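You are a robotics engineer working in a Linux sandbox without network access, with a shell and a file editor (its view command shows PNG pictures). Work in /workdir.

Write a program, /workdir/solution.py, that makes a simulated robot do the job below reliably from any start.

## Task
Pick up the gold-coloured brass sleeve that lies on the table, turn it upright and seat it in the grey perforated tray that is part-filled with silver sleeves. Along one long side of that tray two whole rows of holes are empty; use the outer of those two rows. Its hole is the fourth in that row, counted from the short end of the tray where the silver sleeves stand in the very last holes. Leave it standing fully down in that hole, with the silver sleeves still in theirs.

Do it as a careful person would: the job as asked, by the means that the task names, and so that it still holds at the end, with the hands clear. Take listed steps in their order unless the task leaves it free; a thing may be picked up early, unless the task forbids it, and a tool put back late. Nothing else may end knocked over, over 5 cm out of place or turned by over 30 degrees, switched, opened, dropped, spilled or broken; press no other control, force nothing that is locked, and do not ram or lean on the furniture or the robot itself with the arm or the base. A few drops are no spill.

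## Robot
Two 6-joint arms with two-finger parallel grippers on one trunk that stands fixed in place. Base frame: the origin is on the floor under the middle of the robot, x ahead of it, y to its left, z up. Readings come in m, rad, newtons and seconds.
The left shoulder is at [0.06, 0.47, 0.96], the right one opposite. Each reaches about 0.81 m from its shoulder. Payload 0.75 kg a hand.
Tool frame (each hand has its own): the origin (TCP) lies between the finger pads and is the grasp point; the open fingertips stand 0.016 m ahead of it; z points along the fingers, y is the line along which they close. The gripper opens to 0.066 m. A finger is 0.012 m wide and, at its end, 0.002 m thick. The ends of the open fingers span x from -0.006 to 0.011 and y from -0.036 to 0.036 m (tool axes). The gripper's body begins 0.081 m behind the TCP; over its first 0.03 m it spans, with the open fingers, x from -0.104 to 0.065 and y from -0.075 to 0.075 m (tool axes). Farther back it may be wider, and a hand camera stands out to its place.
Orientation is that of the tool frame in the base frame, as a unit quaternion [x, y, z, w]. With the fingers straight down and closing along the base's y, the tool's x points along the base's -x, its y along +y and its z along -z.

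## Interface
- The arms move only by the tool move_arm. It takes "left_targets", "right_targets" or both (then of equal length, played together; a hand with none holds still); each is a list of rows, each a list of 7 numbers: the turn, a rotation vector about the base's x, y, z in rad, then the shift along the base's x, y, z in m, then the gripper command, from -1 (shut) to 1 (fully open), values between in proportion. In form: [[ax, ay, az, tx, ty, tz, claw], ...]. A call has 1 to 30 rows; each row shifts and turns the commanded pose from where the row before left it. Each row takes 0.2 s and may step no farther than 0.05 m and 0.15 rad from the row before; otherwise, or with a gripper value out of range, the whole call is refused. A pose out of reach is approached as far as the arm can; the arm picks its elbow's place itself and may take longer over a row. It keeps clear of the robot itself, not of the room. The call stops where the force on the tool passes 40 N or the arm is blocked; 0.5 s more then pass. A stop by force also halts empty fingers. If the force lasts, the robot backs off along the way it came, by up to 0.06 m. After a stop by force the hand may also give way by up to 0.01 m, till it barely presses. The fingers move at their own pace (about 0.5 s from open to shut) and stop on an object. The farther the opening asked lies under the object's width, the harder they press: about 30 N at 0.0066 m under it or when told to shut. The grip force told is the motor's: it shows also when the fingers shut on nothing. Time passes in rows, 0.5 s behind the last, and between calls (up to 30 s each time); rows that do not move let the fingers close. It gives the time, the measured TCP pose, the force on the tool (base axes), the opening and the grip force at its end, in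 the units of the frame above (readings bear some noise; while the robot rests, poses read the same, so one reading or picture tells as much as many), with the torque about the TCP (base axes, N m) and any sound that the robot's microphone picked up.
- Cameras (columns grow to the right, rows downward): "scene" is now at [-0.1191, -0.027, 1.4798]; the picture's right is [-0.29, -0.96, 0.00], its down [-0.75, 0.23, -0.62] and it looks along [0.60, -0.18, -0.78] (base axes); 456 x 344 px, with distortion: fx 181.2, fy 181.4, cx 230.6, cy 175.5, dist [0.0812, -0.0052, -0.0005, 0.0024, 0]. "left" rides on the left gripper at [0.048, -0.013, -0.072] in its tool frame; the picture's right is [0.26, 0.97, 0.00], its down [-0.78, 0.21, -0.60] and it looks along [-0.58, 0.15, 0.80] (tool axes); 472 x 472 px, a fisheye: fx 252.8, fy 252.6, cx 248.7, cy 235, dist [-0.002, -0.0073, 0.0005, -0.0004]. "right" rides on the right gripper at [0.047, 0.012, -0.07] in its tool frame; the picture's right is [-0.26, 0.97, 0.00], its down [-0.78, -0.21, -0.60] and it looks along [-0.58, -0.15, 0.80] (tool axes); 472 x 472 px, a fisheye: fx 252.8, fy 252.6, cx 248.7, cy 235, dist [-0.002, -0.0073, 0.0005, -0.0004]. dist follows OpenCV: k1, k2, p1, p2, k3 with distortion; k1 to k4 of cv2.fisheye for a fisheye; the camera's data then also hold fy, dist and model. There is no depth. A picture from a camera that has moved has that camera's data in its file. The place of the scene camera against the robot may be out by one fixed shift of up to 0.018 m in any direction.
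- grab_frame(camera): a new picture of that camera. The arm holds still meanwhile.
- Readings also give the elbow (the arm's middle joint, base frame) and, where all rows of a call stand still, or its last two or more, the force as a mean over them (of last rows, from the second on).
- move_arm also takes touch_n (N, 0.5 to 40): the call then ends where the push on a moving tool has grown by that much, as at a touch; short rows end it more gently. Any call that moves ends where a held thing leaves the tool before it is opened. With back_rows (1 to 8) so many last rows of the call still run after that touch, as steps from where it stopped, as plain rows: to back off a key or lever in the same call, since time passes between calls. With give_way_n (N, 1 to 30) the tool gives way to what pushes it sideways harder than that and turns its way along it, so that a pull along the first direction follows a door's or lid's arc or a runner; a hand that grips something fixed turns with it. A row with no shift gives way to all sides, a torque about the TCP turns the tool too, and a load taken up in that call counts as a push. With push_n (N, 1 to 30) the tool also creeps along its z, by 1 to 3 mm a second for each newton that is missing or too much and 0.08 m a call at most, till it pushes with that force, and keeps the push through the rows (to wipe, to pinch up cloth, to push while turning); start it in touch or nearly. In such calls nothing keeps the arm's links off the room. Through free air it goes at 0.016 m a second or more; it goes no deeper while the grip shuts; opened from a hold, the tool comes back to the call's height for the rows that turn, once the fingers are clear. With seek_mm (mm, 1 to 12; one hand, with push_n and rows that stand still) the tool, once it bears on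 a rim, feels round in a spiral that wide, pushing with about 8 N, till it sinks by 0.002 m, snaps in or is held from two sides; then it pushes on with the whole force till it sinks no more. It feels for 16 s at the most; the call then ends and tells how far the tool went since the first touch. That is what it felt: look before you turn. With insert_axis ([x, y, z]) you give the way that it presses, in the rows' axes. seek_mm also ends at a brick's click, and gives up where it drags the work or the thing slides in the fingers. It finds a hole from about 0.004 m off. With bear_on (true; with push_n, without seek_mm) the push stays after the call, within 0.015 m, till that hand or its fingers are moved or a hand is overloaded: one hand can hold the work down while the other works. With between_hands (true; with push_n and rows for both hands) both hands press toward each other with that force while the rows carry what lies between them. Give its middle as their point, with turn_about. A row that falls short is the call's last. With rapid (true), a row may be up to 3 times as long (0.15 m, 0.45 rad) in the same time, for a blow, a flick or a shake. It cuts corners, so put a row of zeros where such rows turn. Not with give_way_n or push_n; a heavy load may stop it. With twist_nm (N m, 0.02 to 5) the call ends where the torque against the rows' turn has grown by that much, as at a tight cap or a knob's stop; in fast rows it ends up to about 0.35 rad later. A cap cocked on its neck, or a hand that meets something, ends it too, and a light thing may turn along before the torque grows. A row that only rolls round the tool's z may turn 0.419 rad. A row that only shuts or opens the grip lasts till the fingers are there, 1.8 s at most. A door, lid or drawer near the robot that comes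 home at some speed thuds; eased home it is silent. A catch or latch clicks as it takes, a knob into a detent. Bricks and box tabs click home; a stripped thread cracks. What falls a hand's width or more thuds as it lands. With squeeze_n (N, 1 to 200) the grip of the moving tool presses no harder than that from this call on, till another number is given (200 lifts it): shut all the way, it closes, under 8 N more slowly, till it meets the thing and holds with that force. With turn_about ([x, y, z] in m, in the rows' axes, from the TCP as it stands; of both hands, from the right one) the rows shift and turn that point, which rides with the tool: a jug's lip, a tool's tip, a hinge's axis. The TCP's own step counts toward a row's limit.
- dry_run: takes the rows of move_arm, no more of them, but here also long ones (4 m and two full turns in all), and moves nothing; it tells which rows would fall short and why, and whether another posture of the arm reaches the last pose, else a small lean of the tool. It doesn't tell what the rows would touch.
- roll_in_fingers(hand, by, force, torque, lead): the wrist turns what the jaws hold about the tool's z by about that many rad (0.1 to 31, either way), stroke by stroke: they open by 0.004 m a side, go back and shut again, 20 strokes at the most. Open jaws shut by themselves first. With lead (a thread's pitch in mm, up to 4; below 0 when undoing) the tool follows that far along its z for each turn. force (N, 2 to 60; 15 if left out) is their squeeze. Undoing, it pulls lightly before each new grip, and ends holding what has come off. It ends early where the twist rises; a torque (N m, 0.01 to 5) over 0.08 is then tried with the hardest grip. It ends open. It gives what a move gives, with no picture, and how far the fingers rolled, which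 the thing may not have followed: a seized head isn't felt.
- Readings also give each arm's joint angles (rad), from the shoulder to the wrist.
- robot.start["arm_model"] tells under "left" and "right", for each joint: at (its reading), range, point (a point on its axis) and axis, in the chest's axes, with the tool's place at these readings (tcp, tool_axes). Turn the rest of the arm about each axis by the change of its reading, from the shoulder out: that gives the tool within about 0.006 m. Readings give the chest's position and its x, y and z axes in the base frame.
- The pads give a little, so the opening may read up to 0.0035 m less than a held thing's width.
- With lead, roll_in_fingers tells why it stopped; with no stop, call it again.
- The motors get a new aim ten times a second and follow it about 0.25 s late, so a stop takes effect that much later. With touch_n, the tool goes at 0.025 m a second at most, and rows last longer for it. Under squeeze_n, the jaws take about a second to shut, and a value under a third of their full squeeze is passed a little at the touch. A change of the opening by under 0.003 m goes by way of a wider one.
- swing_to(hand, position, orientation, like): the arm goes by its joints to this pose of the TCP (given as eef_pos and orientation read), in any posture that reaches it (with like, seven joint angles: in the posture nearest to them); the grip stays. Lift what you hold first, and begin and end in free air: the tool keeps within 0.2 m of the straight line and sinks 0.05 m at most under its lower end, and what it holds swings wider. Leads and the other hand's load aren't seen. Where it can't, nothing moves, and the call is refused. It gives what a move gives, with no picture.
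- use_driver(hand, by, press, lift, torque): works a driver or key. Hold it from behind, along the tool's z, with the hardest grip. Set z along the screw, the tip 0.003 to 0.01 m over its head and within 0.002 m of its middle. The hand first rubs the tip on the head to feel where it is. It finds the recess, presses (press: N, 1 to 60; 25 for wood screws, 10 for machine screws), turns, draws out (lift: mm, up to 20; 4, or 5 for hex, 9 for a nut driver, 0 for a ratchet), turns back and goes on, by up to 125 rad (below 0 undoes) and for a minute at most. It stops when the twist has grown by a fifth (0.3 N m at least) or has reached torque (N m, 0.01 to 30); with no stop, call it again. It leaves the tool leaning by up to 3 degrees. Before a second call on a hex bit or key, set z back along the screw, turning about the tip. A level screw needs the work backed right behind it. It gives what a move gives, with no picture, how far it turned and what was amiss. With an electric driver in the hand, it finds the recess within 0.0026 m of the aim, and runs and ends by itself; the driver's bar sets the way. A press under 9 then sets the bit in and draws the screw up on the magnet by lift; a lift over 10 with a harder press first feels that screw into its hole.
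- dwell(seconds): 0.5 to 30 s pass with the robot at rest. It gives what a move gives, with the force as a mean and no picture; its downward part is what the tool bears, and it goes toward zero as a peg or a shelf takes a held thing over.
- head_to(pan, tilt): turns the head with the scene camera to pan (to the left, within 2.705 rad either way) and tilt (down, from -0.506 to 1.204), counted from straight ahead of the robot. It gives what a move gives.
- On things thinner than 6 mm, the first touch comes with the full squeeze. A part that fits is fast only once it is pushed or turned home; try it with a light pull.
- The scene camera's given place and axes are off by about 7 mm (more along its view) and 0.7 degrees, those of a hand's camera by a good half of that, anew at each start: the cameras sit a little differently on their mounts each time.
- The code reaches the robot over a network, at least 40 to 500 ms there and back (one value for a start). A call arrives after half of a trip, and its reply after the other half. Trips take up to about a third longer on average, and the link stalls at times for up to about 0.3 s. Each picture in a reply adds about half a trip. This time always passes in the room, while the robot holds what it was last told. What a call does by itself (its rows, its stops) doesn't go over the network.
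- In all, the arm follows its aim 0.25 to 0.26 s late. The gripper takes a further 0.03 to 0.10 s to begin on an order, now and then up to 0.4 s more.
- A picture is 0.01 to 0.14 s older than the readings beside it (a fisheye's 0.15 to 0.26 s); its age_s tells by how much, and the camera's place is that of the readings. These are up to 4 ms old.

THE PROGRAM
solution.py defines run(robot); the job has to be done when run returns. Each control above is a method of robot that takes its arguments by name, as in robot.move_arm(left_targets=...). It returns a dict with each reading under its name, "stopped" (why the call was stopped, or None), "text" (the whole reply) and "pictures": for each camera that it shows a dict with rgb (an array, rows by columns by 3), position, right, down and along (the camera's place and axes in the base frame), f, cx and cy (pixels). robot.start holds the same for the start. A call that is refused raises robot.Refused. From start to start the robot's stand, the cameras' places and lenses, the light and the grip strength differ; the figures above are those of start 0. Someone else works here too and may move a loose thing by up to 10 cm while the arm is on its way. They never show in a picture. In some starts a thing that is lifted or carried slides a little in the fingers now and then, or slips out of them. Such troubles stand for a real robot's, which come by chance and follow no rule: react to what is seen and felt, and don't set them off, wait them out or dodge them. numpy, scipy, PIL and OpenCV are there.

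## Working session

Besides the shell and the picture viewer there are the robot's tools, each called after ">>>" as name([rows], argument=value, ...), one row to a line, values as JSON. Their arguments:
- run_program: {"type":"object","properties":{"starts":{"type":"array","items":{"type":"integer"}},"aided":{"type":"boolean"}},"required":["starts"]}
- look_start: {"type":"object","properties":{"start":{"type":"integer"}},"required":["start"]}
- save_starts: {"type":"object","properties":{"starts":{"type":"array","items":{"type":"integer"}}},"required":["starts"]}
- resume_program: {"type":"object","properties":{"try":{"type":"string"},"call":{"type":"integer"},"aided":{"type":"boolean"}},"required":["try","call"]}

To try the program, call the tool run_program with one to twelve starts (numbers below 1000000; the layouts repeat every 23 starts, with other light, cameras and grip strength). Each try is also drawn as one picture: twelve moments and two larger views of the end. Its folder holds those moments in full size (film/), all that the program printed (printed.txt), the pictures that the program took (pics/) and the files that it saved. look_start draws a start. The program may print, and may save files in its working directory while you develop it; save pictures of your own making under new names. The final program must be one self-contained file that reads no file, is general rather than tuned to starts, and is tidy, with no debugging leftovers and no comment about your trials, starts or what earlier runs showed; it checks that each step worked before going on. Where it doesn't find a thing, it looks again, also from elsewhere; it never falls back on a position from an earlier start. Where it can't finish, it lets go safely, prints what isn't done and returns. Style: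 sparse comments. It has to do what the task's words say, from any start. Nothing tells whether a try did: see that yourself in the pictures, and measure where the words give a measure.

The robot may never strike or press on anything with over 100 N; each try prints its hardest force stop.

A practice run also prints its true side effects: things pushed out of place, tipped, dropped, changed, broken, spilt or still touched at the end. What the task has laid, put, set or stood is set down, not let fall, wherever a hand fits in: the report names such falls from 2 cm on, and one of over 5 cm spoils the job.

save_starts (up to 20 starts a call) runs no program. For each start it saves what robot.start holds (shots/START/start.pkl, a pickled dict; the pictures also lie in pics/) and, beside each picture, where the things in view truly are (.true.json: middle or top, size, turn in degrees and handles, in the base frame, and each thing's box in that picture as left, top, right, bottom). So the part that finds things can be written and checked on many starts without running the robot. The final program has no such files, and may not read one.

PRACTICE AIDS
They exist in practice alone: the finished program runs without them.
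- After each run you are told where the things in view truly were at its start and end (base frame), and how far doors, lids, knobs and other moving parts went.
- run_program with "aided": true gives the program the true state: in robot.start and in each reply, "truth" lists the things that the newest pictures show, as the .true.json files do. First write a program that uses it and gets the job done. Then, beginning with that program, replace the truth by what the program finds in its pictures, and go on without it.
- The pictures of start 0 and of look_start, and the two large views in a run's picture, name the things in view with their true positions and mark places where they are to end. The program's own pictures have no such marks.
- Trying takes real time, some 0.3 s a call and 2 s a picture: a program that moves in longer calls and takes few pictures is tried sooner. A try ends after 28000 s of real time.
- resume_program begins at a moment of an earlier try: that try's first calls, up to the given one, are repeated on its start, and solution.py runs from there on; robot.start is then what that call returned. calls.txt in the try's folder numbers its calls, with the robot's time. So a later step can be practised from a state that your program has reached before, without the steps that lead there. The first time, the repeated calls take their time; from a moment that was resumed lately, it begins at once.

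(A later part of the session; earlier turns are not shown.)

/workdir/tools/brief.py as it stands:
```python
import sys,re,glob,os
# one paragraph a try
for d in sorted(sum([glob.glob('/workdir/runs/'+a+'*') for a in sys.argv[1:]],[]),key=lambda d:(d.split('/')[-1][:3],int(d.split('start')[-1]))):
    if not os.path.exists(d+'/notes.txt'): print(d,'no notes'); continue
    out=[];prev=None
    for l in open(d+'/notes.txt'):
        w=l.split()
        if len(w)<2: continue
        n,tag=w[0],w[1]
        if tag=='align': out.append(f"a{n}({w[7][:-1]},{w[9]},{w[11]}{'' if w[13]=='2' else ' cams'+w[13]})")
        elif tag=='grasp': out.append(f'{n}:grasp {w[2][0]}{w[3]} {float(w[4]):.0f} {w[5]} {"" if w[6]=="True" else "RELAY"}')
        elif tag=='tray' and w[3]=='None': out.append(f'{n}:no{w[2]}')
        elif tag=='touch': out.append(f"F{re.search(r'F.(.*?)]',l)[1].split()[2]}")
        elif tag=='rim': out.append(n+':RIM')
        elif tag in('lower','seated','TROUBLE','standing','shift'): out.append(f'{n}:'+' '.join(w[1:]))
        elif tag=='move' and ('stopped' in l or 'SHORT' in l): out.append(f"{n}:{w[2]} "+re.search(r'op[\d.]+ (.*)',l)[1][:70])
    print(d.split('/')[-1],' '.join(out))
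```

>>> run_program(starts=[1022,2047,3101,4444,5210,6006,7389,8123])

```text
start 1022: the program ran to its end; ended at 142 s after 95 calls; force stops 0; side effects: none; picture: runs/015_start1022/film.png
truly, at the start (base frame, m): brass sleeve middle [0.338, 0.149, 0.784], turned -90.0 degrees; front row tray hole top [0.315, -0.144, 0.782], turned -90.0 degrees; metal sleeve middle [0.403, -0.011, 0.814], turned -82.0 degrees; metal sleeve middle [0.381, -0.034, 0.814], turned 94.0 degrees; metal sleeve middle [0.403, -0.034, 0.814], turned -59.0 degrees; metal sleeve middle [0.359, -0.1, 0.814], turned -21.0 degrees; metal sleeve middle [0.359, -0.078, 0.814], turned -44.0 degrees; metal sleeve middle [0.359, -0.122, 0.814], turned 2.0 degrees; metal sleeve middle [0.359, -0.056, 0.814], turned -67.0 degrees; metal sleeve middle [0.359, -0.144, 0.814], turned 25.0 degrees; metal sleeve middle [0.381, -0.056, 0.814], turned 117.0 degrees; metal sleeve middle [0.522, 0.14, 0.818], turned -10.0 degrees; metal sleeve middle [0.359, -0.166, 0.814], turned 48.0 degrees; metal sleeve middle [0.522, 0.104, 0.818], turned 30.0 degrees; metal sleeve middle [0.381, -0.078, 0.814], turned 140.0 degrees; metal sleeve middle [0.381, -0.122, 0.814], turned 163.0 degrees
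truly, at the end (base frame, m): brass sleeve middle [0.316, -0.144, 0.814], turned 11.0 degrees; front row tray hole top [0.315, -0.144, 0.782], turned -90.0 degrees; metal sleeve middle [0.359, -0.211, 0.814], turned 71.0 degrees; metal sleeve middle [0.381, -0.211, 0.814], turned -105.0 degrees; metal sleeve middle [0.381, -0.189, 0.814], turned -128.0 degrees; metal sleeve middle [0.359, -0.166, 0.814], turned 48.0 degrees; metal sleeve middle [0.403, -0.189, 0.814], turned 102.0 degrees; metal sleeve middle [0.381, -0.166, 0.814], turned -151.0 degrees; metal sleeve middle [0.403, -0.166, 0.814], turned 79.0 degrees; metal sleeve middle [0.359, -0.144, 0.814], turned 25.0 degrees; metal sleeve middle [0.381, -0.144, 0.814], turned -174.0 degrees; metal sleeve middle [0.403, -0.144, 0.814], turned 56.0 degrees; metal sleeve middle [0.359, -0.122, 0.814], turned 2.0 degrees; metal sleeve middle [0.381, -0.122, 0.814], turned 163.0 degrees; metal sleeve middle [0.403, -0.122, 0.814], turned 33.0 degrees; metal sleeve middle [0.359, -0.1, 0.814], turned -21.0 degrees
The brass sleeve is seated.

start 2047: the program ran to its end; ended at 111 s after 90 calls; force stops 0; side effects: none; picture: runs/015_start2047/film.png
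truly, at the start (base frame, m): brass sleeve middle [0.438, 0.099, 0.784], turned -90.0 degrees; front row tray hole top [0.415, -0.194, 0.782], turned -90.0 degrees; metal sleeve middle [0.459, -0.217, 0.814], turned 48.0 degrees; metal sleeve middle [0.459, -0.261, 0.814], turned 71.0 degrees; metal sleeve middle [0.459, -0.194, 0.814], turned 25.0 degrees; metal sleeve middle [0.459, -0.172, 0.814], turned 2.0 degrees; metal sleeve middle [0.481, -0.239, 0.814], turned -128.0 degrees; metal sleeve middle [0.481, -0.217, 0.814], turned -151.0 degrees; metal sleeve middle [0.481, -0.261, 0.814], turned -105.0 degrees; metal sleeve middle [0.481, -0.194, 0.814], turned -174.0 degrees; metal sleeve middle [0.459, -0.15, 0.814], turned -21.0 degrees; metal sleeve middle [0.481, -0.172, 0.814], turned 163.0 degrees; metal sleeve middle [0.459, -0.128, 0.814], turned -44.0 degrees; metal sleeve middle [0.503, -0.239, 0.814], turned 102.0 degrees; metal sleeve middle [0.503, -0.217, 0.814], turned 79.0 degrees; metal sleeve middle [0.503, -0.261, 0.814], turned 125.0 degrees
truly, at the end (base frame, m): brass sleeve middle [0.414, -0.196, 0.814], turned 24.0 degrees; front row tray hole top [0.415, -0.194, 0.782], turned -90.0 degrees; metal sleeve middle [0.459, -0.261, 0.814], turned 71.0 degrees; metal sleeve middle [0.481, -0.261, 0.814], turned -105.0 degrees; metal sleeve middle [0.459, -0.217, 0.814], turned 48.0 degrees; metal sleeve middle [0.481, -0.239, 0.814], turned -128.0 degrees; metal sleeve middle [0.459, -0.194, 0.814], turned 25.0 degrees; metal sleeve middle [0.481, -0.217, 0.814], turned -151.0 degrees; metal sleeve middle [0.503, -0.261, 0.814], turned 125.0 degrees; metal sleeve middle [0.503, -0.239, 0.814], turned 102.0 degrees; metal sleeve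 middle [0.459, -0.172, 0.814], turned 2.0 degrees; metal sleeve middle [0.481, -0.194, 0.814], turned -174.0 degrees; metal sleeve middle [0.503, -0.217, 0.814], turned 79.0 degrees; metal sleeve middle [0.481, -0.172, 0.814], turned 163.0 degrees; metal sleeve middle [0.459, -0.15, 0.814], turned -21.0 degrees; metal sleeve middle [0.503, -0.194, 0.814], turned 56.0 degrees
The brass sleeve is seated.

start 3101: the program ran to its end; ended at 115 s after 91 calls; force stops 0; side effects: none; picture: runs/015_start3101/film.png
truly, at the start (base frame, m): brass sleeve middle [0.388, 0.149, 0.784], turned -90.0 degrees; front row tray hole top [0.365, -0.144, 0.782], turned -90.0 degrees; metal sleeve middle [0.409, -0.1, 0.814], turned -21.0 degrees; metal sleeve middle [0.409, -0.122, 0.814], turned 2.0 degrees; metal sleeve middle [0.409, -0.078, 0.814], turned -44.0 degrees; metal sleeve middle [0.409, -0.144, 0.814], turned 25.0 degrees; metal sleeve middle [0.409, -0.056, 0.814], turned -67.0 degrees; metal sleeve middle [0.409, -0.166, 0.814], turned 48.0 degrees; metal sleeve middle [0.431, -0.122, 0.814], turned 163.0 degrees; metal sleeve middle [0.431, -0.078, 0.814], turned 140.0 degrees; metal sleeve middle [0.431, -0.144, 0.814], turned -174.0 degrees; metal sleeve middle [0.431, -0.056, 0.814], turned 117.0 degrees; metal sleeve middle [0.431, -0.166, 0.814], turned -151.0 degrees; part-filled sleeve tray middle [0.42, -0.1, 0.796], turned -90.0 degrees; metal sleeve middle [0.453, -0.1, 0.814], turned 10.0 degrees; metal sleeve middle [0.453, -0.122, 0.814], turned 33.0 degrees
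truly, at the end (base frame, m): brass sleeve middle [0.366, -0.146, 0.814], turned 29.0 degrees; front row tray hole top [0.365, -0.144, 0.782], turned -90.0 degrees; metal sleeve middle [0.409, -0.211, 0.814], turned 71.0 degrees; metal sleeve middle [0.431, -0.211, 0.814], turned -105.0 degrees; metal sleeve middle [0.431, -0.189, 0.814], turned -128.0 degrees; metal sleeve middle [0.453, -0.211, 0.814], turned 125.0 degrees; metal sleeve middle [0.409, -0.166, 0.814], turned 48.0 degrees; metal sleeve middle [0.453, -0.189, 0.814], turned 102.0 degrees; metal sleeve middle [0.431, -0.167, 0.814], turned -151.0 degrees; metal sleeve middle [0.409, -0.144, 0.814], turned 25.0 degrees; metal sleeve middle [0.453, -0.166, 0.814], turned 79.0 degrees; metal sleeve middle [0.431, -0.144, 0.814], turned -174.0 degrees; metal sleeve middle [0.409, -0.122, 0.814], turned 2.0 degrees; metal sleeve middle [0.453, -0.144, 0.814], turned 56.0 degrees; metal sleeve middle [0.431, -0.122, 0.814], turned 163.0 degrees; metal sleeve middle [0.409, -0.1, 0.814], turned -21.0 degrees
The brass sleeve is seated.

start 4444: the program ran to its end; ended at 137 s after 85 calls; force stops 0; side effects: none; picture: runs/015_start4444/film.png
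truly, at the start (base frame, m): brass sleeve middle [0.388, 0.149, 0.784], turned -90.0 degrees; front row tray hole top [0.365, -0.144, 0.782], turned -90.0 degrees; metal sleeve middle [0.409, -0.144, 0.814], turned 25.0 degrees; metal sleeve middle [0.409, -0.122, 0.814], turned 2.0 degrees; metal sleeve middle [0.409, -0.166, 0.814], turned 48.0 degrees; metal sleeve middle [0.409, -0.1, 0.814], turned -21.0 degrees; metal sleeve middle [0.409, -0.078, 0.814], turned -44.0 degrees; metal sleeve middle [0.431, -0.144, 0.814], turned -174.0 degrees; metal sleeve middle [0.431, -0.122, 0.814], turned 163.0 degrees; metal sleeve middle [0.431, -0.166, 0.814], turned -151.0 degrees; metal sleeve middle [0.409, -0.211, 0.814], turned 71.0 degrees; metal sleeve middle [0.409, -0.056, 0.814], turned -67.0 degrees; metal sleeve middle [0.431, -0.189, 0.814], turned -128.0 degrees; metal sleeve middle [0.431, -0.078, 0.814], turned 140.0 degrees; metal sleeve middle [0.453, -0.144, 0.814], turned 56.0 degrees; metal sleeve middle [0.453, -0.122, 0.814], turned 33.0 degrees
truly, at the end (base frame, m): brass sleeve middle [0.365, -0.145, 0.814], turned 2.0 degrees; front row tray hole top [0.365, -0.144, 0.782], turned -90.0 degrees; metal sleeve middle [0.409, -0.211, 0.814], turned 71.0 degrees; metal sleeve middle [0.431, -0.211, 0.814], turned -105.0 degrees; metal sleeve middle [0.431, -0.189, 0.814], turned -128.0 degrees; metal sleeve middle [0.453, -0.211, 0.814], turned 125.0 degrees; metal sleeve middle [0.409, -0.166, 0.814], turned 48.0 degrees; metal sleeve middle [0.453, -0.189, 0.814], turned 102.0 degrees; metal sleeve middle [0.431, -0.166, 0.814], turned -151.0 degrees; metal sleeve middle [0.409, -0.144, 0.814], turned 25.0 degrees; metal sleeve middle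 [0.453, -0.166, 0.814], turned 79.0 degrees; metal sleeve middle [0.431, -0.144, 0.814], turned -174.0 degrees; metal sleeve middle [0.409, -0.122, 0.814], turned 2.0 degrees; metal sleeve middle [0.453, -0.144, 0.814], turned 56.0 degrees; metal sleeve middle [0.431, -0.122, 0.814], turned 163.0 degrees; metal sleeve middle [0.409, -0.1, 0.814], turned -21.0 degrees
The brass sleeve is seated.

start 5210: the program ran to its end; ended at 127 s after 104 calls; force stops 0; side effects: none; picture: runs/015_start5210/film.png
truly, at the start (base frame, m): brass sleeve middle [0.438, 0.099, 0.784], turned -90.0 degrees; front row tray hole top [0.415, -0.194, 0.782], turned -90.0 degrees; metal sleeve middle [0.459, -0.172, 0.814], turned 2.0 degrees; metal sleeve middle [0.459, -0.194, 0.814], turned 25.0 degrees; metal sleeve middle [0.459, -0.15, 0.814], turned -21.0 degrees; metal sleeve middle [0.459, -0.217, 0.814], turned 48.0 degrees; metal sleeve middle [0.459, -0.128, 0.814], turned -44.0 degrees; metal sleeve middle [0.481, -0.172, 0.814], turned 163.0 degrees; metal sleeve middle [0.481, -0.194, 0.814], turned -174.0 degrees; metal sleeve middle [0.459, -0.106, 0.814], turned -67.0 degrees; metal sleeve middle [0.481, -0.217, 0.814], turned -151.0 degrees; metal sleeve middle [0.481, -0.128, 0.814], turned 140.0 degrees; metal sleeve middle [0.459, -0.261, 0.814], turned 71.0 degrees; metal sleeve middle [0.481, -0.239, 0.814], turned -128.0 degrees; metal sleeve middle [0.503, -0.172, 0.814], turned 33.0 degrees; metal sleeve middle [0.481, -0.106, 0.814], turned 117.0 degrees
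truly, at the end (base frame, m): brass sleeve middle [0.415, -0.195, 0.814], turned 38.0 degrees; front row tray hole top [0.415, -0.194, 0.782], turned -90.0 degrees; metal sleeve middle [0.459, -0.261, 0.814], turned 71.0 degrees; metal sleeve middle [0.459, -0.217, 0.814], turned 48.0 degrees; metal sleeve middle [0.481, -0.261, 0.814], turned -105.0 degrees; metal sleeve middle [0.481, -0.239, 0.814], turned -128.0 degrees; metal sleeve middle [0.459, -0.194, 0.814], turned 25.0 degrees; metal sleeve middle [0.481, -0.217, 0.814], turned -151.0 degrees; metal sleeve middle [0.503, -0.261, 0.814], turned 125.0 degrees; metal sleeve middle [0.459, -0.172, 0.814], turned 2.0 degrees; metal sleeve middle [0.503, -0.239, 0.814], turned 102.0 degrees; metal sleeve middle [0.481, -0.194, 0.814], turned -174.0 degrees; metal sleeve middle [0.503, -0.217, 0.814], turned 79.0 degrees; metal sleeve middle [0.459, -0.15, 0.814], turned -21.0 degrees; metal sleeve middle [0.481, -0.172, 0.814], turned 163.0 degrees; metal sleeve middle [0.503, -0.194, 0.814], turned 56.0 degrees
The brass sleeve is seated.

start 6006: the program ran to its end; ended at 101 s after 87 calls; force stops 0; side effects: none; picture: runs/015_start6006/film.png
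truly, at the start (base frame, m): brass sleeve middle [0.438, 0.099, 0.784], turned -90.0 degrees; front row tray hole top [0.415, -0.194, 0.782], turned -90.0 degrees; metal sleeve middle [0.481, -0.106, 0.814], turned 117.0 degrees; metal sleeve middle [0.459, -0.172, 0.814], turned 2.0 degrees; metal sleeve middle [0.459, -0.194, 0.814], turned 25.0 degrees; metal sleeve middle [0.459, -0.15, 0.814], turned -21.0 degrees; metal sleeve middle [0.459, -0.217, 0.814], turned 48.0 degrees; metal sleeve middle [0.459, -0.128, 0.814], turned -44.0 degrees; metal sleeve middle [0.503, -0.106, 0.814], turned -36.0 degrees; metal sleeve middle [0.481, -0.172, 0.814], turned 163.0 degrees; metal sleeve middle [0.459, -0.261, 0.814], turned 71.0 degrees; metal sleeve middle [0.481, -0.194, 0.814], turned -174.0 degrees; metal sleeve middle [0.481, -0.217, 0.814], turned -151.0 degrees; metal sleeve middle [0.481, -0.128, 0.814], turned 140.0 degrees; metal sleeve middle [0.481, -0.239, 0.814], turned -128.0 degrees; metal sleeve middle [0.481, -0.261, 0.814], turned -105.0 degrees
truly, at the end (base frame, m): brass sleeve middle [0.416, -0.196, 0.814], turned 26.0 degrees; front row tray hole top [0.415, -0.194, 0.782], turned -90.0 degrees; metal sleeve middle [0.459, -0.261, 0.814], turned 71.0 degrees; metal sleeve middle [0.481, -0.261, 0.814], turned -105.0 degrees; metal sleeve middle [0.459, -0.217, 0.814], turned 48.0 degrees; metal sleeve middle [0.481, -0.239, 0.814], turned -128.0 degrees; metal sleeve middle [0.459, -0.194, 0.814], turned 25.0 degrees; metal sleeve middle [0.503, -0.261, 0.814], turned 125.0 degrees; metal sleeve middle [0.481, -0.217, 0.814], turned -151.0 degrees; metal sleeve middle [0.503, -0.239, 0.814], turned 102.0 degrees; metal sleeve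 middle [0.459, -0.172, 0.814], turned 2.0 degrees; metal sleeve middle [0.481, -0.194, 0.814], turned -174.0 degrees; metal sleeve middle [0.503, -0.217, 0.814], turned 79.0 degrees; metal sleeve middle [0.481, -0.172, 0.814], turned 163.0 degrees; metal sleeve middle [0.459, -0.15, 0.814], turned -21.0 degrees; metal sleeve middle [0.503, -0.194, 0.814], turned 56.0 degrees
The brass sleeve is seated.

start 7389: the program ran to its end; ended at 109 s after 89 calls; force stops 0; side effects: none; picture: runs/015_start7389/film.png
truly, at the start (base frame, m): brass sleeve middle [0.438, 0.099, 0.784], turned -90.0 degrees; front row tray hole top [0.415, -0.194, 0.782], turned -90.0 degrees; metal sleeve middle [0.459, -0.261, 0.814], turned 71.0 degrees; metal sleeve middle [0.481, -0.261, 0.814], turned -105.0 degrees; metal sleeve middle [0.481, -0.239, 0.814], turned -128.0 degrees; metal sleeve middle [0.459, -0.217, 0.814], turned 48.0 degrees; metal sleeve middle [0.503, -0.261, 0.814], turned 125.0 degrees; metal sleeve middle [0.481, -0.217, 0.814], turned -151.0 degrees; metal sleeve middle [0.503, -0.239, 0.814], turned 102.0 degrees; metal sleeve middle [0.459, -0.194, 0.814], turned 25.0 degrees; metal sleeve middle [0.503, -0.217, 0.814], turned 79.0 degrees; metal sleeve middle [0.481, -0.194, 0.814], turned -174.0 degrees; metal sleeve middle [0.459, -0.172, 0.814], turned 2.0 degrees; metal sleeve middle [0.481, -0.172, 0.814], turned 163.0 degrees; metal sleeve middle [0.459, -0.15, 0.814], turned -21.0 degrees; metal sleeve middle [0.459, -0.128, 0.814], turned -44.0 degrees
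truly, at the end (base frame, m): brass sleeve middle [0.415, -0.195, 0.814], turned 24.0 degrees; front row tray hole top [0.415, -0.194, 0.782], turned -90.0 degrees; metal sleeve middle [0.459, -0.261, 0.814], turned 71.0 degrees; metal sleeve middle [0.481, -0.261, 0.814], turned -105.0 degrees; metal sleeve middle [0.459, -0.217, 0.814], turned 48.0 degrees; metal sleeve middle [0.481, -0.239, 0.814], turned -128.0 degrees; metal sleeve middle [0.459, -0.194, 0.814], turned 25.0 degrees; metal sleeve middle [0.481, -0.217, 0.814], turned -151.0 degrees; metal sleeve middle [0.503, -0.261, 0.814], turned 125.0 degrees; metal sleeve middle [0.503, -0.239, 0.814], turned 102.0 degrees; metal sleeve middle [0.459, -0.172, 0.814], turned 2.0 degrees; metal sleeve middle [0.481, -0.194, 0.814], turned -174.0 degrees; metal sleeve middle [0.503, -0.217, 0.814], turned 79.0 degrees; metal sleeve middle [0.481, -0.172, 0.814], turned 163.0 degrees; metal sleeve middle [0.459, -0.15, 0.814], turned -21.0 degrees; metal sleeve middle [0.503, -0.194, 0.814], turned 56.0 degrees
The brass sleeve is seated.

start 8123: the program ran to its end; ended at 119 s after 96 calls; force stops 0; side effects: none; picture: runs/015_start8123/film.png
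truly, at the start (base frame, m): brass sleeve middle [0.338, 0.149, 0.784], turned -90.0 degrees; front row tray hole top [0.315, -0.144, 0.782], turned -90.0 degrees; metal sleeve middle [0.381, -0.189, 0.814], turned -128.0 degrees; metal sleeve middle [0.359, -0.211, 0.814], turned 71.0 degrees; metal sleeve middle [0.381, -0.211, 0.814], turned -105.0 degrees; metal sleeve middle [0.359, -0.167, 0.814], turned 48.0 degrees; metal sleeve middle [0.381, -0.167, 0.814], turned -151.0 degrees; metal sleeve middle [0.403, -0.189, 0.814], turned 102.0 degrees; metal sleeve middle [0.403, -0.211, 0.814], turned 125.0 degrees; metal sleeve middle [0.403, -0.167, 0.814], turned 79.0 degrees; metal sleeve middle [0.359, -0.144, 0.814], turned 25.0 degrees; metal sleeve middle [0.381, -0.144, 0.814], turned -174.0 degrees; metal sleeve middle [0.403, -0.144, 0.814], turned 56.0 degrees; metal sleeve middle [0.359, -0.122, 0.814], turned 2.0 degrees; metal sleeve middle [0.381, -0.122, 0.814], turned 163.0 degrees; metal sleeve middle [0.403, -0.122, 0.814], turned 33.0 degrees
truly, at the end (base frame, m): brass sleeve middle [0.316, -0.145, 0.814], turned 14.0 degrees; front row tray hole top [0.315, -0.144, 0.782], turned -90.0 degrees; metal sleeve middle [0.359, -0.211, 0.814], turned 71.0 degrees; metal sleeve middle [0.381, -0.211, 0.814], turned -105.0 degrees; metal sleeve middle [0.403, -0.211, 0.814], turned 125.0 degrees; metal sleeve middle [0.381, -0.189, 0.814], turned -128.0 degrees; metal sleeve middle [0.359, -0.167, 0.814], turned 48.0 degrees; metal sleeve middle [0.403, -0.189, 0.814], turned 102.0 degrees; metal sleeve middle [0.381, -0.167, 0.814], turned -151.0 degrees; metal sleeve middle [0.403, -0.167, 0.814], turned 79.0 degrees; metal sleeve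 middle [0.359, -0.144, 0.814], turned 25.0 degrees; metal sleeve middle [0.381, -0.144, 0.814], turned -174.0 degrees; metal sleeve middle [0.403, -0.144, 0.814], turned 56.0 degrees; metal sleeve middle [0.359, -0.122, 0.814], turned 2.0 degrees; metal sleeve middle [0.381, -0.122, 0.814], turned 163.0 degrees; metal sleeve middle [0.403, -0.122, 0.814], turned 33.0 degrees
The brass sleeve is seated.
```

```bash
cd /workdir && ls -la . dev tools && wc -l dev/*.py && cat tools/build.sh && python3 tools/brief.py 015 | head -120
```

```text
.:
total 104
drwxr-xr-x 10 agent agent  4096 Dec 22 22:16 .
drwxr-xr-x 22 root  root   4096 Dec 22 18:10 ..
drwxr-xr-x  2 agent agent  4096 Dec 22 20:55 dev
drwxr-xr-x  2 agent agent  4096 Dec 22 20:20 old
drwxr-xr-x  2 agent agent  4096 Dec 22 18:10 pics
drwxr-xr-x 43 agent agent  4096 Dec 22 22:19 runs
drwxr-xr-x 42 agent agent  4096 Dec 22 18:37 shots
-rw-r--r--  1 agent agent 63143 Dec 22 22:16 solution.py
drwxr-xr-x  3 agent agent  4096 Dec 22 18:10 start0
drwxr-xr-x  2 agent agent  4096 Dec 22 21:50 tools
drwxr-xr-x  2 agent agent  4096 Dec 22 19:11 viz

dev:
total 116
drwxr-xr-x  2 agent agent  4096 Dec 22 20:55 .
drwxr-xr-x 10 agent agent  4096 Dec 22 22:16 ..
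-rw-r--r--  1 agent agent  3261 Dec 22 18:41 base.py
-rw-r--r--  1 agent agent  1160 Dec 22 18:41 e1.py
-rw-r--r--  1 agent agent  2121 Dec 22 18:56 e2.py
-rw-r--r--  1 agent agent  1253 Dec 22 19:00 e3.py
-rw-r--r--  1 agent agent  1153 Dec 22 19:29 e4.py
-rw-r--r--  1 agent agent  2498 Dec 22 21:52 inject.py
-rw-r--r--  1 agent agent  2024 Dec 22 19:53 log.py
-rw-r--r--  1 agent agent  4807 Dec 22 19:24 old_p3.py
-rw-r--r--  1 agent agent  5386 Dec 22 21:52 p0_head.py
-rw-r--r--  1 agent agent  9039 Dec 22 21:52 p1_tray.py
-rw-r--r--  1 agent agent  9624 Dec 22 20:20 p2_sleeve.py
-rw-r--r--  1 agent agent 10985 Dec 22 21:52 p3_arm.py
-rw-r--r--  1 agent agent 26085 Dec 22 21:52 p4_job.py

tools:
total 44
drwxr-xr-x  2 agent agent 4096 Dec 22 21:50 .
drwxr-xr-x 10 agent agent 4096 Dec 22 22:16 ..
-rw-r--r--  1 agent agent 1105 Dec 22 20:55 brief.py
-rwxr-xr-x  1 agent agent  344 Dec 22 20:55 build.sh
-rw-r--r--  1 agent agent  959 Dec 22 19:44 joints.py
-rw-r--r--  1 agent agent 1093 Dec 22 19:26 lib.py
-rw-r--r--  1 agent agent  534 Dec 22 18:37 summ.py
-rw-r--r--  1 agent agent  929 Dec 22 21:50 t_gap.py
-rw-r--r--  1 agent agent  860 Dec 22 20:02 t_head.py
-rw-r--r--  1 agent agent  744 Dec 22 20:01 t_read.py
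-rw-r--r--  1 agent agent  597 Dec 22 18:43 tile.py
   68 dev/base.py
   24 dev/e1.py
   42 dev/e2.py
   27 dev/e3.py
   22 dev/e4.py
   49 dev/inject.py
   28 dev/log.py
  107 dev/old_p3.py
  152 dev/p0_head.py
  184 dev/p1_tray.py
  191 dev/p2_sleeve.py
  219 dev/p3_arm.py
  522 dev/p4_job.py
 1635 total
#!/bin/bash
cd /workdir
if [ "$1" = final ]; then cat dev/p[0-9]_*.py | grep -v '#dbg$' > solution.py
elif [ "$1" = inject ]; then cat dev/p[0-9]_*.py dev/log.py dev/inject.py > solution.py; echo "$2" >> solution.py
else cat dev/p[0-9]_*.py dev/log.py > solution.py; fi
python -m py_compile solution.py && wc -l solution.py; rm -rf __pycache__
015_start1022 9:grasp l1 18 0.0  F17.5 a47(31.0,5.44,4.1) a53(12.5,1.70,0.1) a57(6.3,1.11,1.0) 65:nol a65(-7.8,1.30,0.8) 67:lower False [15.0] 69:nol 78:lower True [30.6] 85:nol 86:seated [1.7 0.8 -1.2] 1
015_start2047 6:grasp l1 22 0.0  F11.6 a42(39.4,9.59,5.2) a48(17.3,1.37,1.0) a54(4.9,0.31,0.8) a64(-9.9,1.08,1.5) 67:lower False [18.4] 69:nol 78:lower True [30.8] 86:seated [1.9 0.1 -1.3] 2
015_start3101 6:grasp l1 30 0.0  F16.9 a46(35.5,1.99,2.4) a50(13.8,1.54,0.6) a53(5.7,0.56,0.2) a65(-7.1,0.75,0.6) 68:lower False [14.6] 79:lower True [31.5] 87:seated [1.5 1.0 -0.9] 2
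015_start4444 6:grasp l1 30 0.0  F11.3 a44(38.5,13.24,5.1) a48(20.0,1.45,1.0) a52(6.2,0.41,1.2) a59(-7.6,1.21,0.5) 62:lower False [15.4] 73:lower True [31.8] 81:seated [1.1 0.6 -1.2] 2
015_start5210 4:nol 6:grasp l1 18 0.0  F9.6 a45(29.2,12.35,4.1) a48(22.3,0.68,0.8) 54:nol a54(5.1,1.14,0.3) 66:nol a66(-7.5,0.97,0.6) 69:lower False [16.0] 71:nol 82:lower True [33.1] 94:nol 95:seated [1.1 0.8 -0.9] 1
015_start6006 6:grasp l1 22 0.0  F12.3 a45(32.7,1.34,3.1) a51(12.1,0.82,1.3) a55(6.4,0.26,0.9) a61(-7.7,0.94,1.4) 65:lower False [16.1] 67:nol 74:lower True [31.3] 82:seated [1.6 0.5 -0.6] 2
015_start7389 6:grasp l1 22 0.0  F9.9 a40(34.1,4.71,1.4) a45(14.1,1.05,0.5) a49(5.4,0.60,0.5) a61(-7.5,0.46,1.0) 63:lower False [17.0] 65:nol 76:lower True [31.7] 84:seated [0.5 0.4 -0.1] 2
015_start8123 4:nol 9:grasp l-1 18 0.0  F13.4 a45(31.9,3.27,1.9) a51(9.3,0.96,1.6) a57(6.6,0.56,0.5) 65:nol a65(-8.8,1.45,1.1) 67:lower False [15.2] 69:nol 79:lower True [31.5] 87:seated [0.7 1.4 -1.3] 2
```

```bash
cd /workdir && cat dev/p0_head.py dev/p1_tray.py
```

```text
"""Stand the brass sleeve in the fourth hole of the tray's outer empty row."""
import itertools

import cv2
import numpy as np
from scipy import ndimage
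from scipy.optimize import least_squares
from scipy.spatial import cKDTree
from scipy.spatial.distance import cdist
from scipy.spatial.transform import Rotation

SLEEVE_LENGTH, SLEEVE_RADIUS = 0.065, 0.004
COLUMNS, ROWS, PITCH = 11, 6, 0.0221
BORE_RADIUS, RIM_RADIUS, CHAMFER, HOLE_DEPTH = 0.0048, 0.0058, 0.001, 0.031
TRAY_SIZE = np.array([0.274, 0.150, 0.033])
GOAL_NUMBER = 4
UP = np.array([0.0, 0.0, 1.0])

# Tray frame: origin in the middle of the top face, x along the rows, z up.
CELLS = np.array([(i, j) for j in range(ROWS) for i in range(COLUMNS)])
HOLES = np.column_stack([(CELLS - [(COLUMNS - 1) / 2, (ROWS - 1) / 2]) * PITCH, np.zeros(len(CELLS))])


# ---------------------------------------------------------------- geometry

def unit(v):
    v = np.asarray(v, float)
    return v / np.linalg.norm(v, axis=-1, keepdims=True)


def rot(v):
    return Rotation.from_rotvec(v).as_matrix()


def rotvec(R):
    return Rotation.from_matrix(R).as_rotvec()


def level(heading):
    return np.array([np.cos(heading), np.sin(heading), 0.0])


def heading_of(v):
    return np.arctan2(v[1], v[0])


def wrapped(angle):
    return (angle + np.pi) % (2 * np.pi) - np.pi


def turn_between(a, b):
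    """The shortest rotation from direction a to direction b."""
    axis = np.cross(a, b)
    return rot(axis * np.arctan2(np.linalg.norm(axis), a @ b) / (np.linalg.norm(axis) + 1e-12))


class Pose:
    def __init__(self, R=np.eye(3), p=np.zeros(3)):
        self.R, self.p = np.array(R, float), np.array(p, float)

    def __matmul__(self, other):
        return Pose(self.R @ other.R, self(other.p))

    def __call__(self, points):
        return np.asarray(points) @ self.R.T + self.p

    def inv(self):
        return Pose(self.R.T, -self.p @ self.R)

    def shifted(self, shift):
        return Pose(self.R, self.p + shift)

    def nudged(self, x):
        return Pose(rot(x[3:6]) @ self.R, self.p + x[:3])


class View:
    """A picture with its lens; pose is the camera's place as the robot reads it."""

    def __init__(self, picture):
        self.rgb = np.asarray(picture["rgb"], np.float32)
        self.grey = np.log(self.rgb.mean(2) + 10)
        self.gold = gold_map(self)
        axes = np.column_stack([picture["right"], picture["down"], picture["along"]])
        self.pose = Pose(Rotation.from_matrix(axes).as_matrix(), picture["position"])
        self.f = np.array([picture["f"], picture.get("fy", picture["f"])])
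        self.c = np.array([picture["cx"], picture["cy"]])
        self.fisheye = picture.get("model") == "fisheye"
        self.k = np.zeros(5)
        self.k[:len(picture.get("dist", []))] = picture.get("dist", [])

    def _bend(self, a):
        k, s = self.k, a * a
        return a * (1 + s * (k[0] + s * (k[1] + s * (k[2] + s * k[3]))))

    def _distort(self, xy):
        k1, k2, p1, p2, k3 = self.k
        x, y = xy[..., 0], xy[..., 1]
        s = np.minimum(x * x + y * y, 5.0)
        g = 1 + s * (k1 + s * (k2 + s * k3))
        return np.stack([x * g + 2 * p1 * x * y + p2 * (s + 2 * x * x),
                         y * g + 2 * p2 * x * y + p1 * (s + 2 * y * y)], -1)

    def project(self, points, pose):
        c = (points - pose.p) @ pose.R
        if not self.fisheye:
            return self._distort(c[..., :2] / np.maximum(c[..., 2:], 1e-6)) * self.f + self.c
        r = np.hypot(c[..., 0], c[..., 1]) + 1e-12
        angle = np.minimum(np.arctan2(r, c[..., 2]), 1.6)
        return c[..., :2] * (self._bend(angle) / r)[..., None] * self.f + self.c

    def rays(self, pixels, pose):
        seen = (np.asarray(pixels, float) - self.c) / self.f
        if self.fisheye:
            r = np.linalg.norm(seen, axis=-1, keepdims=True) + 1e-12
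            angle = r
            for _ in range(6):
                angle = angle + r - self._bend(angle)
            return np.concatenate([seen / r * np.sin(angle), np.cos(angle)], -1) @ pose.R.T
        xy = seen
        for _ in range(20):
            xy = xy + 0.7 * (seen - self._distort(xy))
        return unit(np.concatenate([xy, np.ones_like(xy[..., :1])], -1)) @ pose.R.T

    def on_plane(self, pixels, pose, z):
        d = self.rays(pixels, pose)
        return pose.p + d * (z - pose.p[2]) / np.minimum(d[..., 2:], -1e-3)

    def inside(self, pixels):
        size = np.array(self.grey.shape[::-1])
        ok = ((pixels > 2) & (pixels < size - 3)).all(-1)
        return ok & (np.linalg.norm((pixels - self.c) / self.f, axis=-1) < 1.02) if self.fisheye else ok

    def sample(self, image, pixels):
        """Bilinear values at the pixels, NaN outside the picture."""
        at = [pixels[..., 1], pixels[..., 0]]
        planes = [image] if image.ndim == 2 else np.moveaxis(image, 2, 0)
        values = np.stack([ndimage.map_coordinates(p, at, order=1, mode="nearest") for p in planes], -1)
        values[~self.inside(pixels)] = np.nan
        return values[..., 0] if image.ndim == 2 else values


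def plane_grid(centre, half, step):
    ticks = np.arange(-half, half, step)
    x, y = np.meshgrid(ticks, ticks)
    return np.stack([x, y, np.zeros_like(x)], -1) + centre


def circle(count):
    a = np.arange(count) * 2 * np.pi / count
    return np.column_stack([np.cos(a), np.sin(a), np.zeros(count)])


# ---------------------------------------------------------------- the tray

def hole_contrast(view, pose, centres):
    """How much darker each place is than nearly all of the ring round it."""
    core = np.vstack([circle(8) * 0.6, circle(4) * 0.3]) * BORE_RADIUS - UP * CHAMFER / 2
    ring = circle(16) * 1.35 * RIM_RADIUS
    inner = view.sample(view.grey, view.project(centres[:, None] + core, pose))
    outer = view.sample(view.grey, view.project(centres[:, None] + ring, pose))
    return np.percentile(outer, 20, axis=1) - np.percentile(inner, 70, axis=1)


def dark_spots(view, pose, centre, half):
    """Hole-sized dark spots on the level plane through centre."""
    grid = plane_grid(centre, half, 0.001)
    flat = np.nan_to_num(view.sample(view.grey, view.project(grid, pose)), nan=3.0)
    response = cv2.GaussianBlur(flat, (0, 0), 5.0) - cv2.GaussianBlur(flat, (0, 0), 3.0)
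    spots = grid[(response == ndimage.maximum_filter(response, 9)) & (response > 0.02)]
    return spots[hole_contrast(view, pose, spots) > 0.12] if len(spots) else spots


def grow_lattice(xy):
    """The largest square lattice of about the tray's pitch: spot numbers and their cells."""
    tree = cKDTree(xy)
    best, taken = {}, set()
    for seed in np.argsort(tree.query(xy, 6)[0].sum(1)):
        if seed in taken:
            continue
        near = [n for n in tree.query(xy[seed], 5)[1][1:] if 0.7 < np.linalg.norm(xy[n] - xy[seed]) / PITCH < 1.3]
        pairs = [(a, b) for a in near for b in near
                 if np.linalg.det(unit([xy[a] - xy[seed], xy[b] - xy[seed]])) > 0.95]
        if not pairs:
            continue
        cells = {(0, 0): seed, (1, 0): pairs[0][0], (0, 1): pairs[0][1]}
        for _ in range(14):
            ij, at = np.array(list(cells), float), xy[list(cells.values())]
            steps = [(1, 0), (-1, 0), (0, 1), (0, -1)]
            steps += [(2 * a, 2 * b) for a, b in steps] if len(cells) >= 10 else []
            border = {(i + a, j + b) for i, j in cells for a, b in steps} - set(cells)
            count = len(cells)
            for cell in sorted(border):
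                w = 1 / (1 + ((ij - cell) ** 2).sum(1, keepdims=True))
                guess = np.linalg.lstsq(np.c_[ij - cell, np.ones(len(ij))] * w, at * w, rcond=None)[0][2]
                miss, n = tree.query(guess)
                if miss < 0.17 * PITCH and n not in cells.values():
                    cells[cell] = n
            if len(cells) == count:
                break
        if len(cells) >= 8:
            taken |= set(cells.values())
        if len(cells) > len(best):
            best = cells
    return list(best.values()), np.array(list(best), float)


def outline(margin):
    """Points along the top face's four sides, margin outside them."""
    t = np.linspace(-0.9, 0.9, 30)
    a, b = TRAY_SIZE[:2] / 2
    sides = [np.c_[t * a, 0 * t + s * (b + margin), 0 * t] for s in (-1, 1)]
    sides += [np.c_[0 * t + s * (a + margin), t * b, 0 * t] for s in (-1, 1)]
    return np.array(sides)


def tray_evidence(view, pose):
    """Bright-to-dark steps along the outline, for the long sides and for the short ends."""
    inner, outer = (view.sample(view.grey, view.project(outline(m), pose)) for m in (-0.004, 0.005))
    step = np.nan_to_num(np.clip(inner - outer, -0.5, 0.5)) * 2
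    return step.mean(1)


def fit_rims(view, pose, usable=True):
    """Refine the camera's pose in the tray frame on the edges of the open holes.

    The dark of a hole ends at the bore on the far side and at the chamfer's rim on the near side.
    """
    spokes, step = circle(24), 0.0002
    radii = np.arange(0.0015, 0.009, step)
    for _ in range(3):
        holes = HOLES[(hole_contrast(view, pose, HOLES) > 0.15) & usable]
        if len(holes) < 5:
            return None
        lines = holes[:, None, None] + spokes[None, :, None] * radii[:, None]
        values = np.exp(view.sample(view.grey, view.project(lines, pose)))
        plate = np.median(values[..., -6:], axis=-1, keepdims=True)
        dark = np.median(values[..., :5], axis=(1, 2), keepdims=True)
        share = np.nan_to_num((values - dark) / np.maximum(plate - dark, 1.0), nan=9.0)
        good = (share.max(-1) < 1.3) & (share[..., 0] < 0.5) & (plate > 1.15 * dark)[..., 0]
        good &= np.ptp(share[..., -6:], axis=-1) < 0.35
        if good.sum() < 40:
            return None
        share = share[good]
        k, each = np.argmax(share > 0.5, -1), np.arange(len(share))
        radius = radii[k] - step * (share[each, k] - 0.5) / (share[each, k] - share[each, k - 1] + 1e-9)
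        centres = np.broadcast_to(holes[:, None], good.shape + (3,))[good]
        outward = np.broadcast_to(spokes, good.shape + (3,))[good]
        points = centres + outward * radius[:, None]
        pixels = view.project(points, pose)
        tangent = unit(view.project(points + 1e-4 * np.cross(UP, outward), pose) - pixels)
        radial = (view.project(points + 1e-4 * outward, pose) - pixels) / 1e-4
        scale = np.abs(tangent[:, 0] * radial[:, 1] - tangent[:, 1] * radial[:, 0])
        rays = view.rays(pixels, Pose())

        def misses(x):
            camera = pose.nudged(x)
            d = rays @ camera.R.T
            top, bore = (np.linalg.norm((camera.p + d * (z - camera.p[2]) / d[:, 2:] - centres)[:, :2], axis=1)
                         for z in (0.0, -CHAMFER))
            return np.maximum(top - RIM_RADIUS, bore - BORE_RADIUS) * scale - x[6]

        fit = least_squares(misses, np.zeros(7), loss="cauchy", f_scale=0.35, x_scale="jac", max_nfev=15)
        pose = pose.nudged(fit.x)
    view.rim = (len(holes), fit.x[6], np.median(np.abs(fit.fun)))  #dbg
    return pose if np.median(np.abs(fit.fun)) < 0.6 else None


def lattice_pose(view, guess, centre, half):
    """The camera's pose in a frame laid on the lattice of holes, and the lattice's points."""
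    spots = dark_spots(view, guess, centre, half)
    if len(spots) < 8:
        return None, []
    numbers, cells = grow_lattice(spots[:, :2])
    if len(numbers) < 8:
        return None, []
    points = np.c_[cells * PITCH, np.zeros(len(cells))]
    spots = spots[numbers]
    pixels = view.project(spots, guess)
    a, b = [(p - p.mean(0))[:, :2] @ [1, 1j] for p in (spots, points)]
    ratio = np.vdot(a, b) / np.vdot(a, a)
    turn = rot(UP * np.angle(ratio))
    pose = Pose(turn @ guess.R, points.mean(0) + abs(ratio) * turn @ (guess.p - spots.mean(0)))
    fit = least_squares(lambda x: np.r_[(view.project(points, pose.nudged(x)) - pixels).ravel(), x[3:5] / 0.1],
                        np.zeros(6), loss="soft_l1", x_scale="jac")
    return pose.nudged(fit.x), points


def find_tray(view, guess, centres, half, usable=None):
    """The camera's pose in the tray frame, or None.

    guess is its rough pose in an upright frame, centres are the places to search round. With usable
    (which holes are empty) that frame is roughly the tray's, and this settles the half turn.
    """
    pose, points = max((lattice_pose(view, guess, c, half) for c in centres), key=lambda found: len(found[1]))
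    if pose is None:
        return None
    anchor = points[np.argmin(np.linalg.norm(points - np.median(points, axis=0), axis=1))]
    turns = [rot(UP * np.pi / 2 * n) for n in range(4)]
    turns.sort(key=lambda turn: -np.trace(turn @ pose.R @ guess.R.T))
    options = []
    for turn in turns[:2 if usable is None else 1]:
        for hole in HOLES:
            frame = Pose(turn, hole - turn @ anchor)
            stray = (np.abs(frame(points)[:, :2]) > HOLES.max(0)[:2] + 0.001).any(1).sum()
            if stray <= 0.25 * len(points):
                sides = tray_evidence(view, frame @ pose)
                options.append((sides.sum() - 0.05 * stray, min(sides[:2].max(), sides[2:].max()), frame @ pose))
    options.sort(key=lambda option: -option[0])
    view.options = [o[:2] for o in options[:3]]  #dbg
    if not options or options[0][1] < 0.15 or (len(options) > 1 and options[0][0] - options[1][0] < 0.2):
        return None
    return fit_rims(view, options[0][2], True if usable is None else usable)


def open_holes(view, pose):
    """The holes that the picture shows to be empty; a hidden one counts as filled."""
    contrast = hole_contrast(view, pose, HOLES)
    return np.nan_to_num(contrast) > 0.5 * np.nanpercentile(contrast, 80)


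def read_tray(empty):
    """Whether the tray frame needs a half turn, and in that frame the goal and the empty holes; None if unclear."""
    empty = empty.reshape(ROWS, COLUMNS)
    sides = empty[:2].sum(), empty[-2:].sum()
    if max(sides) < 2 * COLUMNS - 2 or abs(sides[0] - sides[1]) < 4:
        return None
    half_turn = sides[1] > sides[0]
    if half_turn:
        empty = empty[::-1, ::-1]
    first, last = empty[2:, 0].sum(), empty[2:, -1].sum()
    if max(first, last) < ROWS - 3 or abs(first - last) < 2:
        return None
    goal = GOAL_NUMBER - 1 if first < last else COLUMNS - GOAL_NUMBER
    return (half_turn, goal, empty.ravel() | (CELLS[:, 1] < 2)) if empty[0, goal] else None
```

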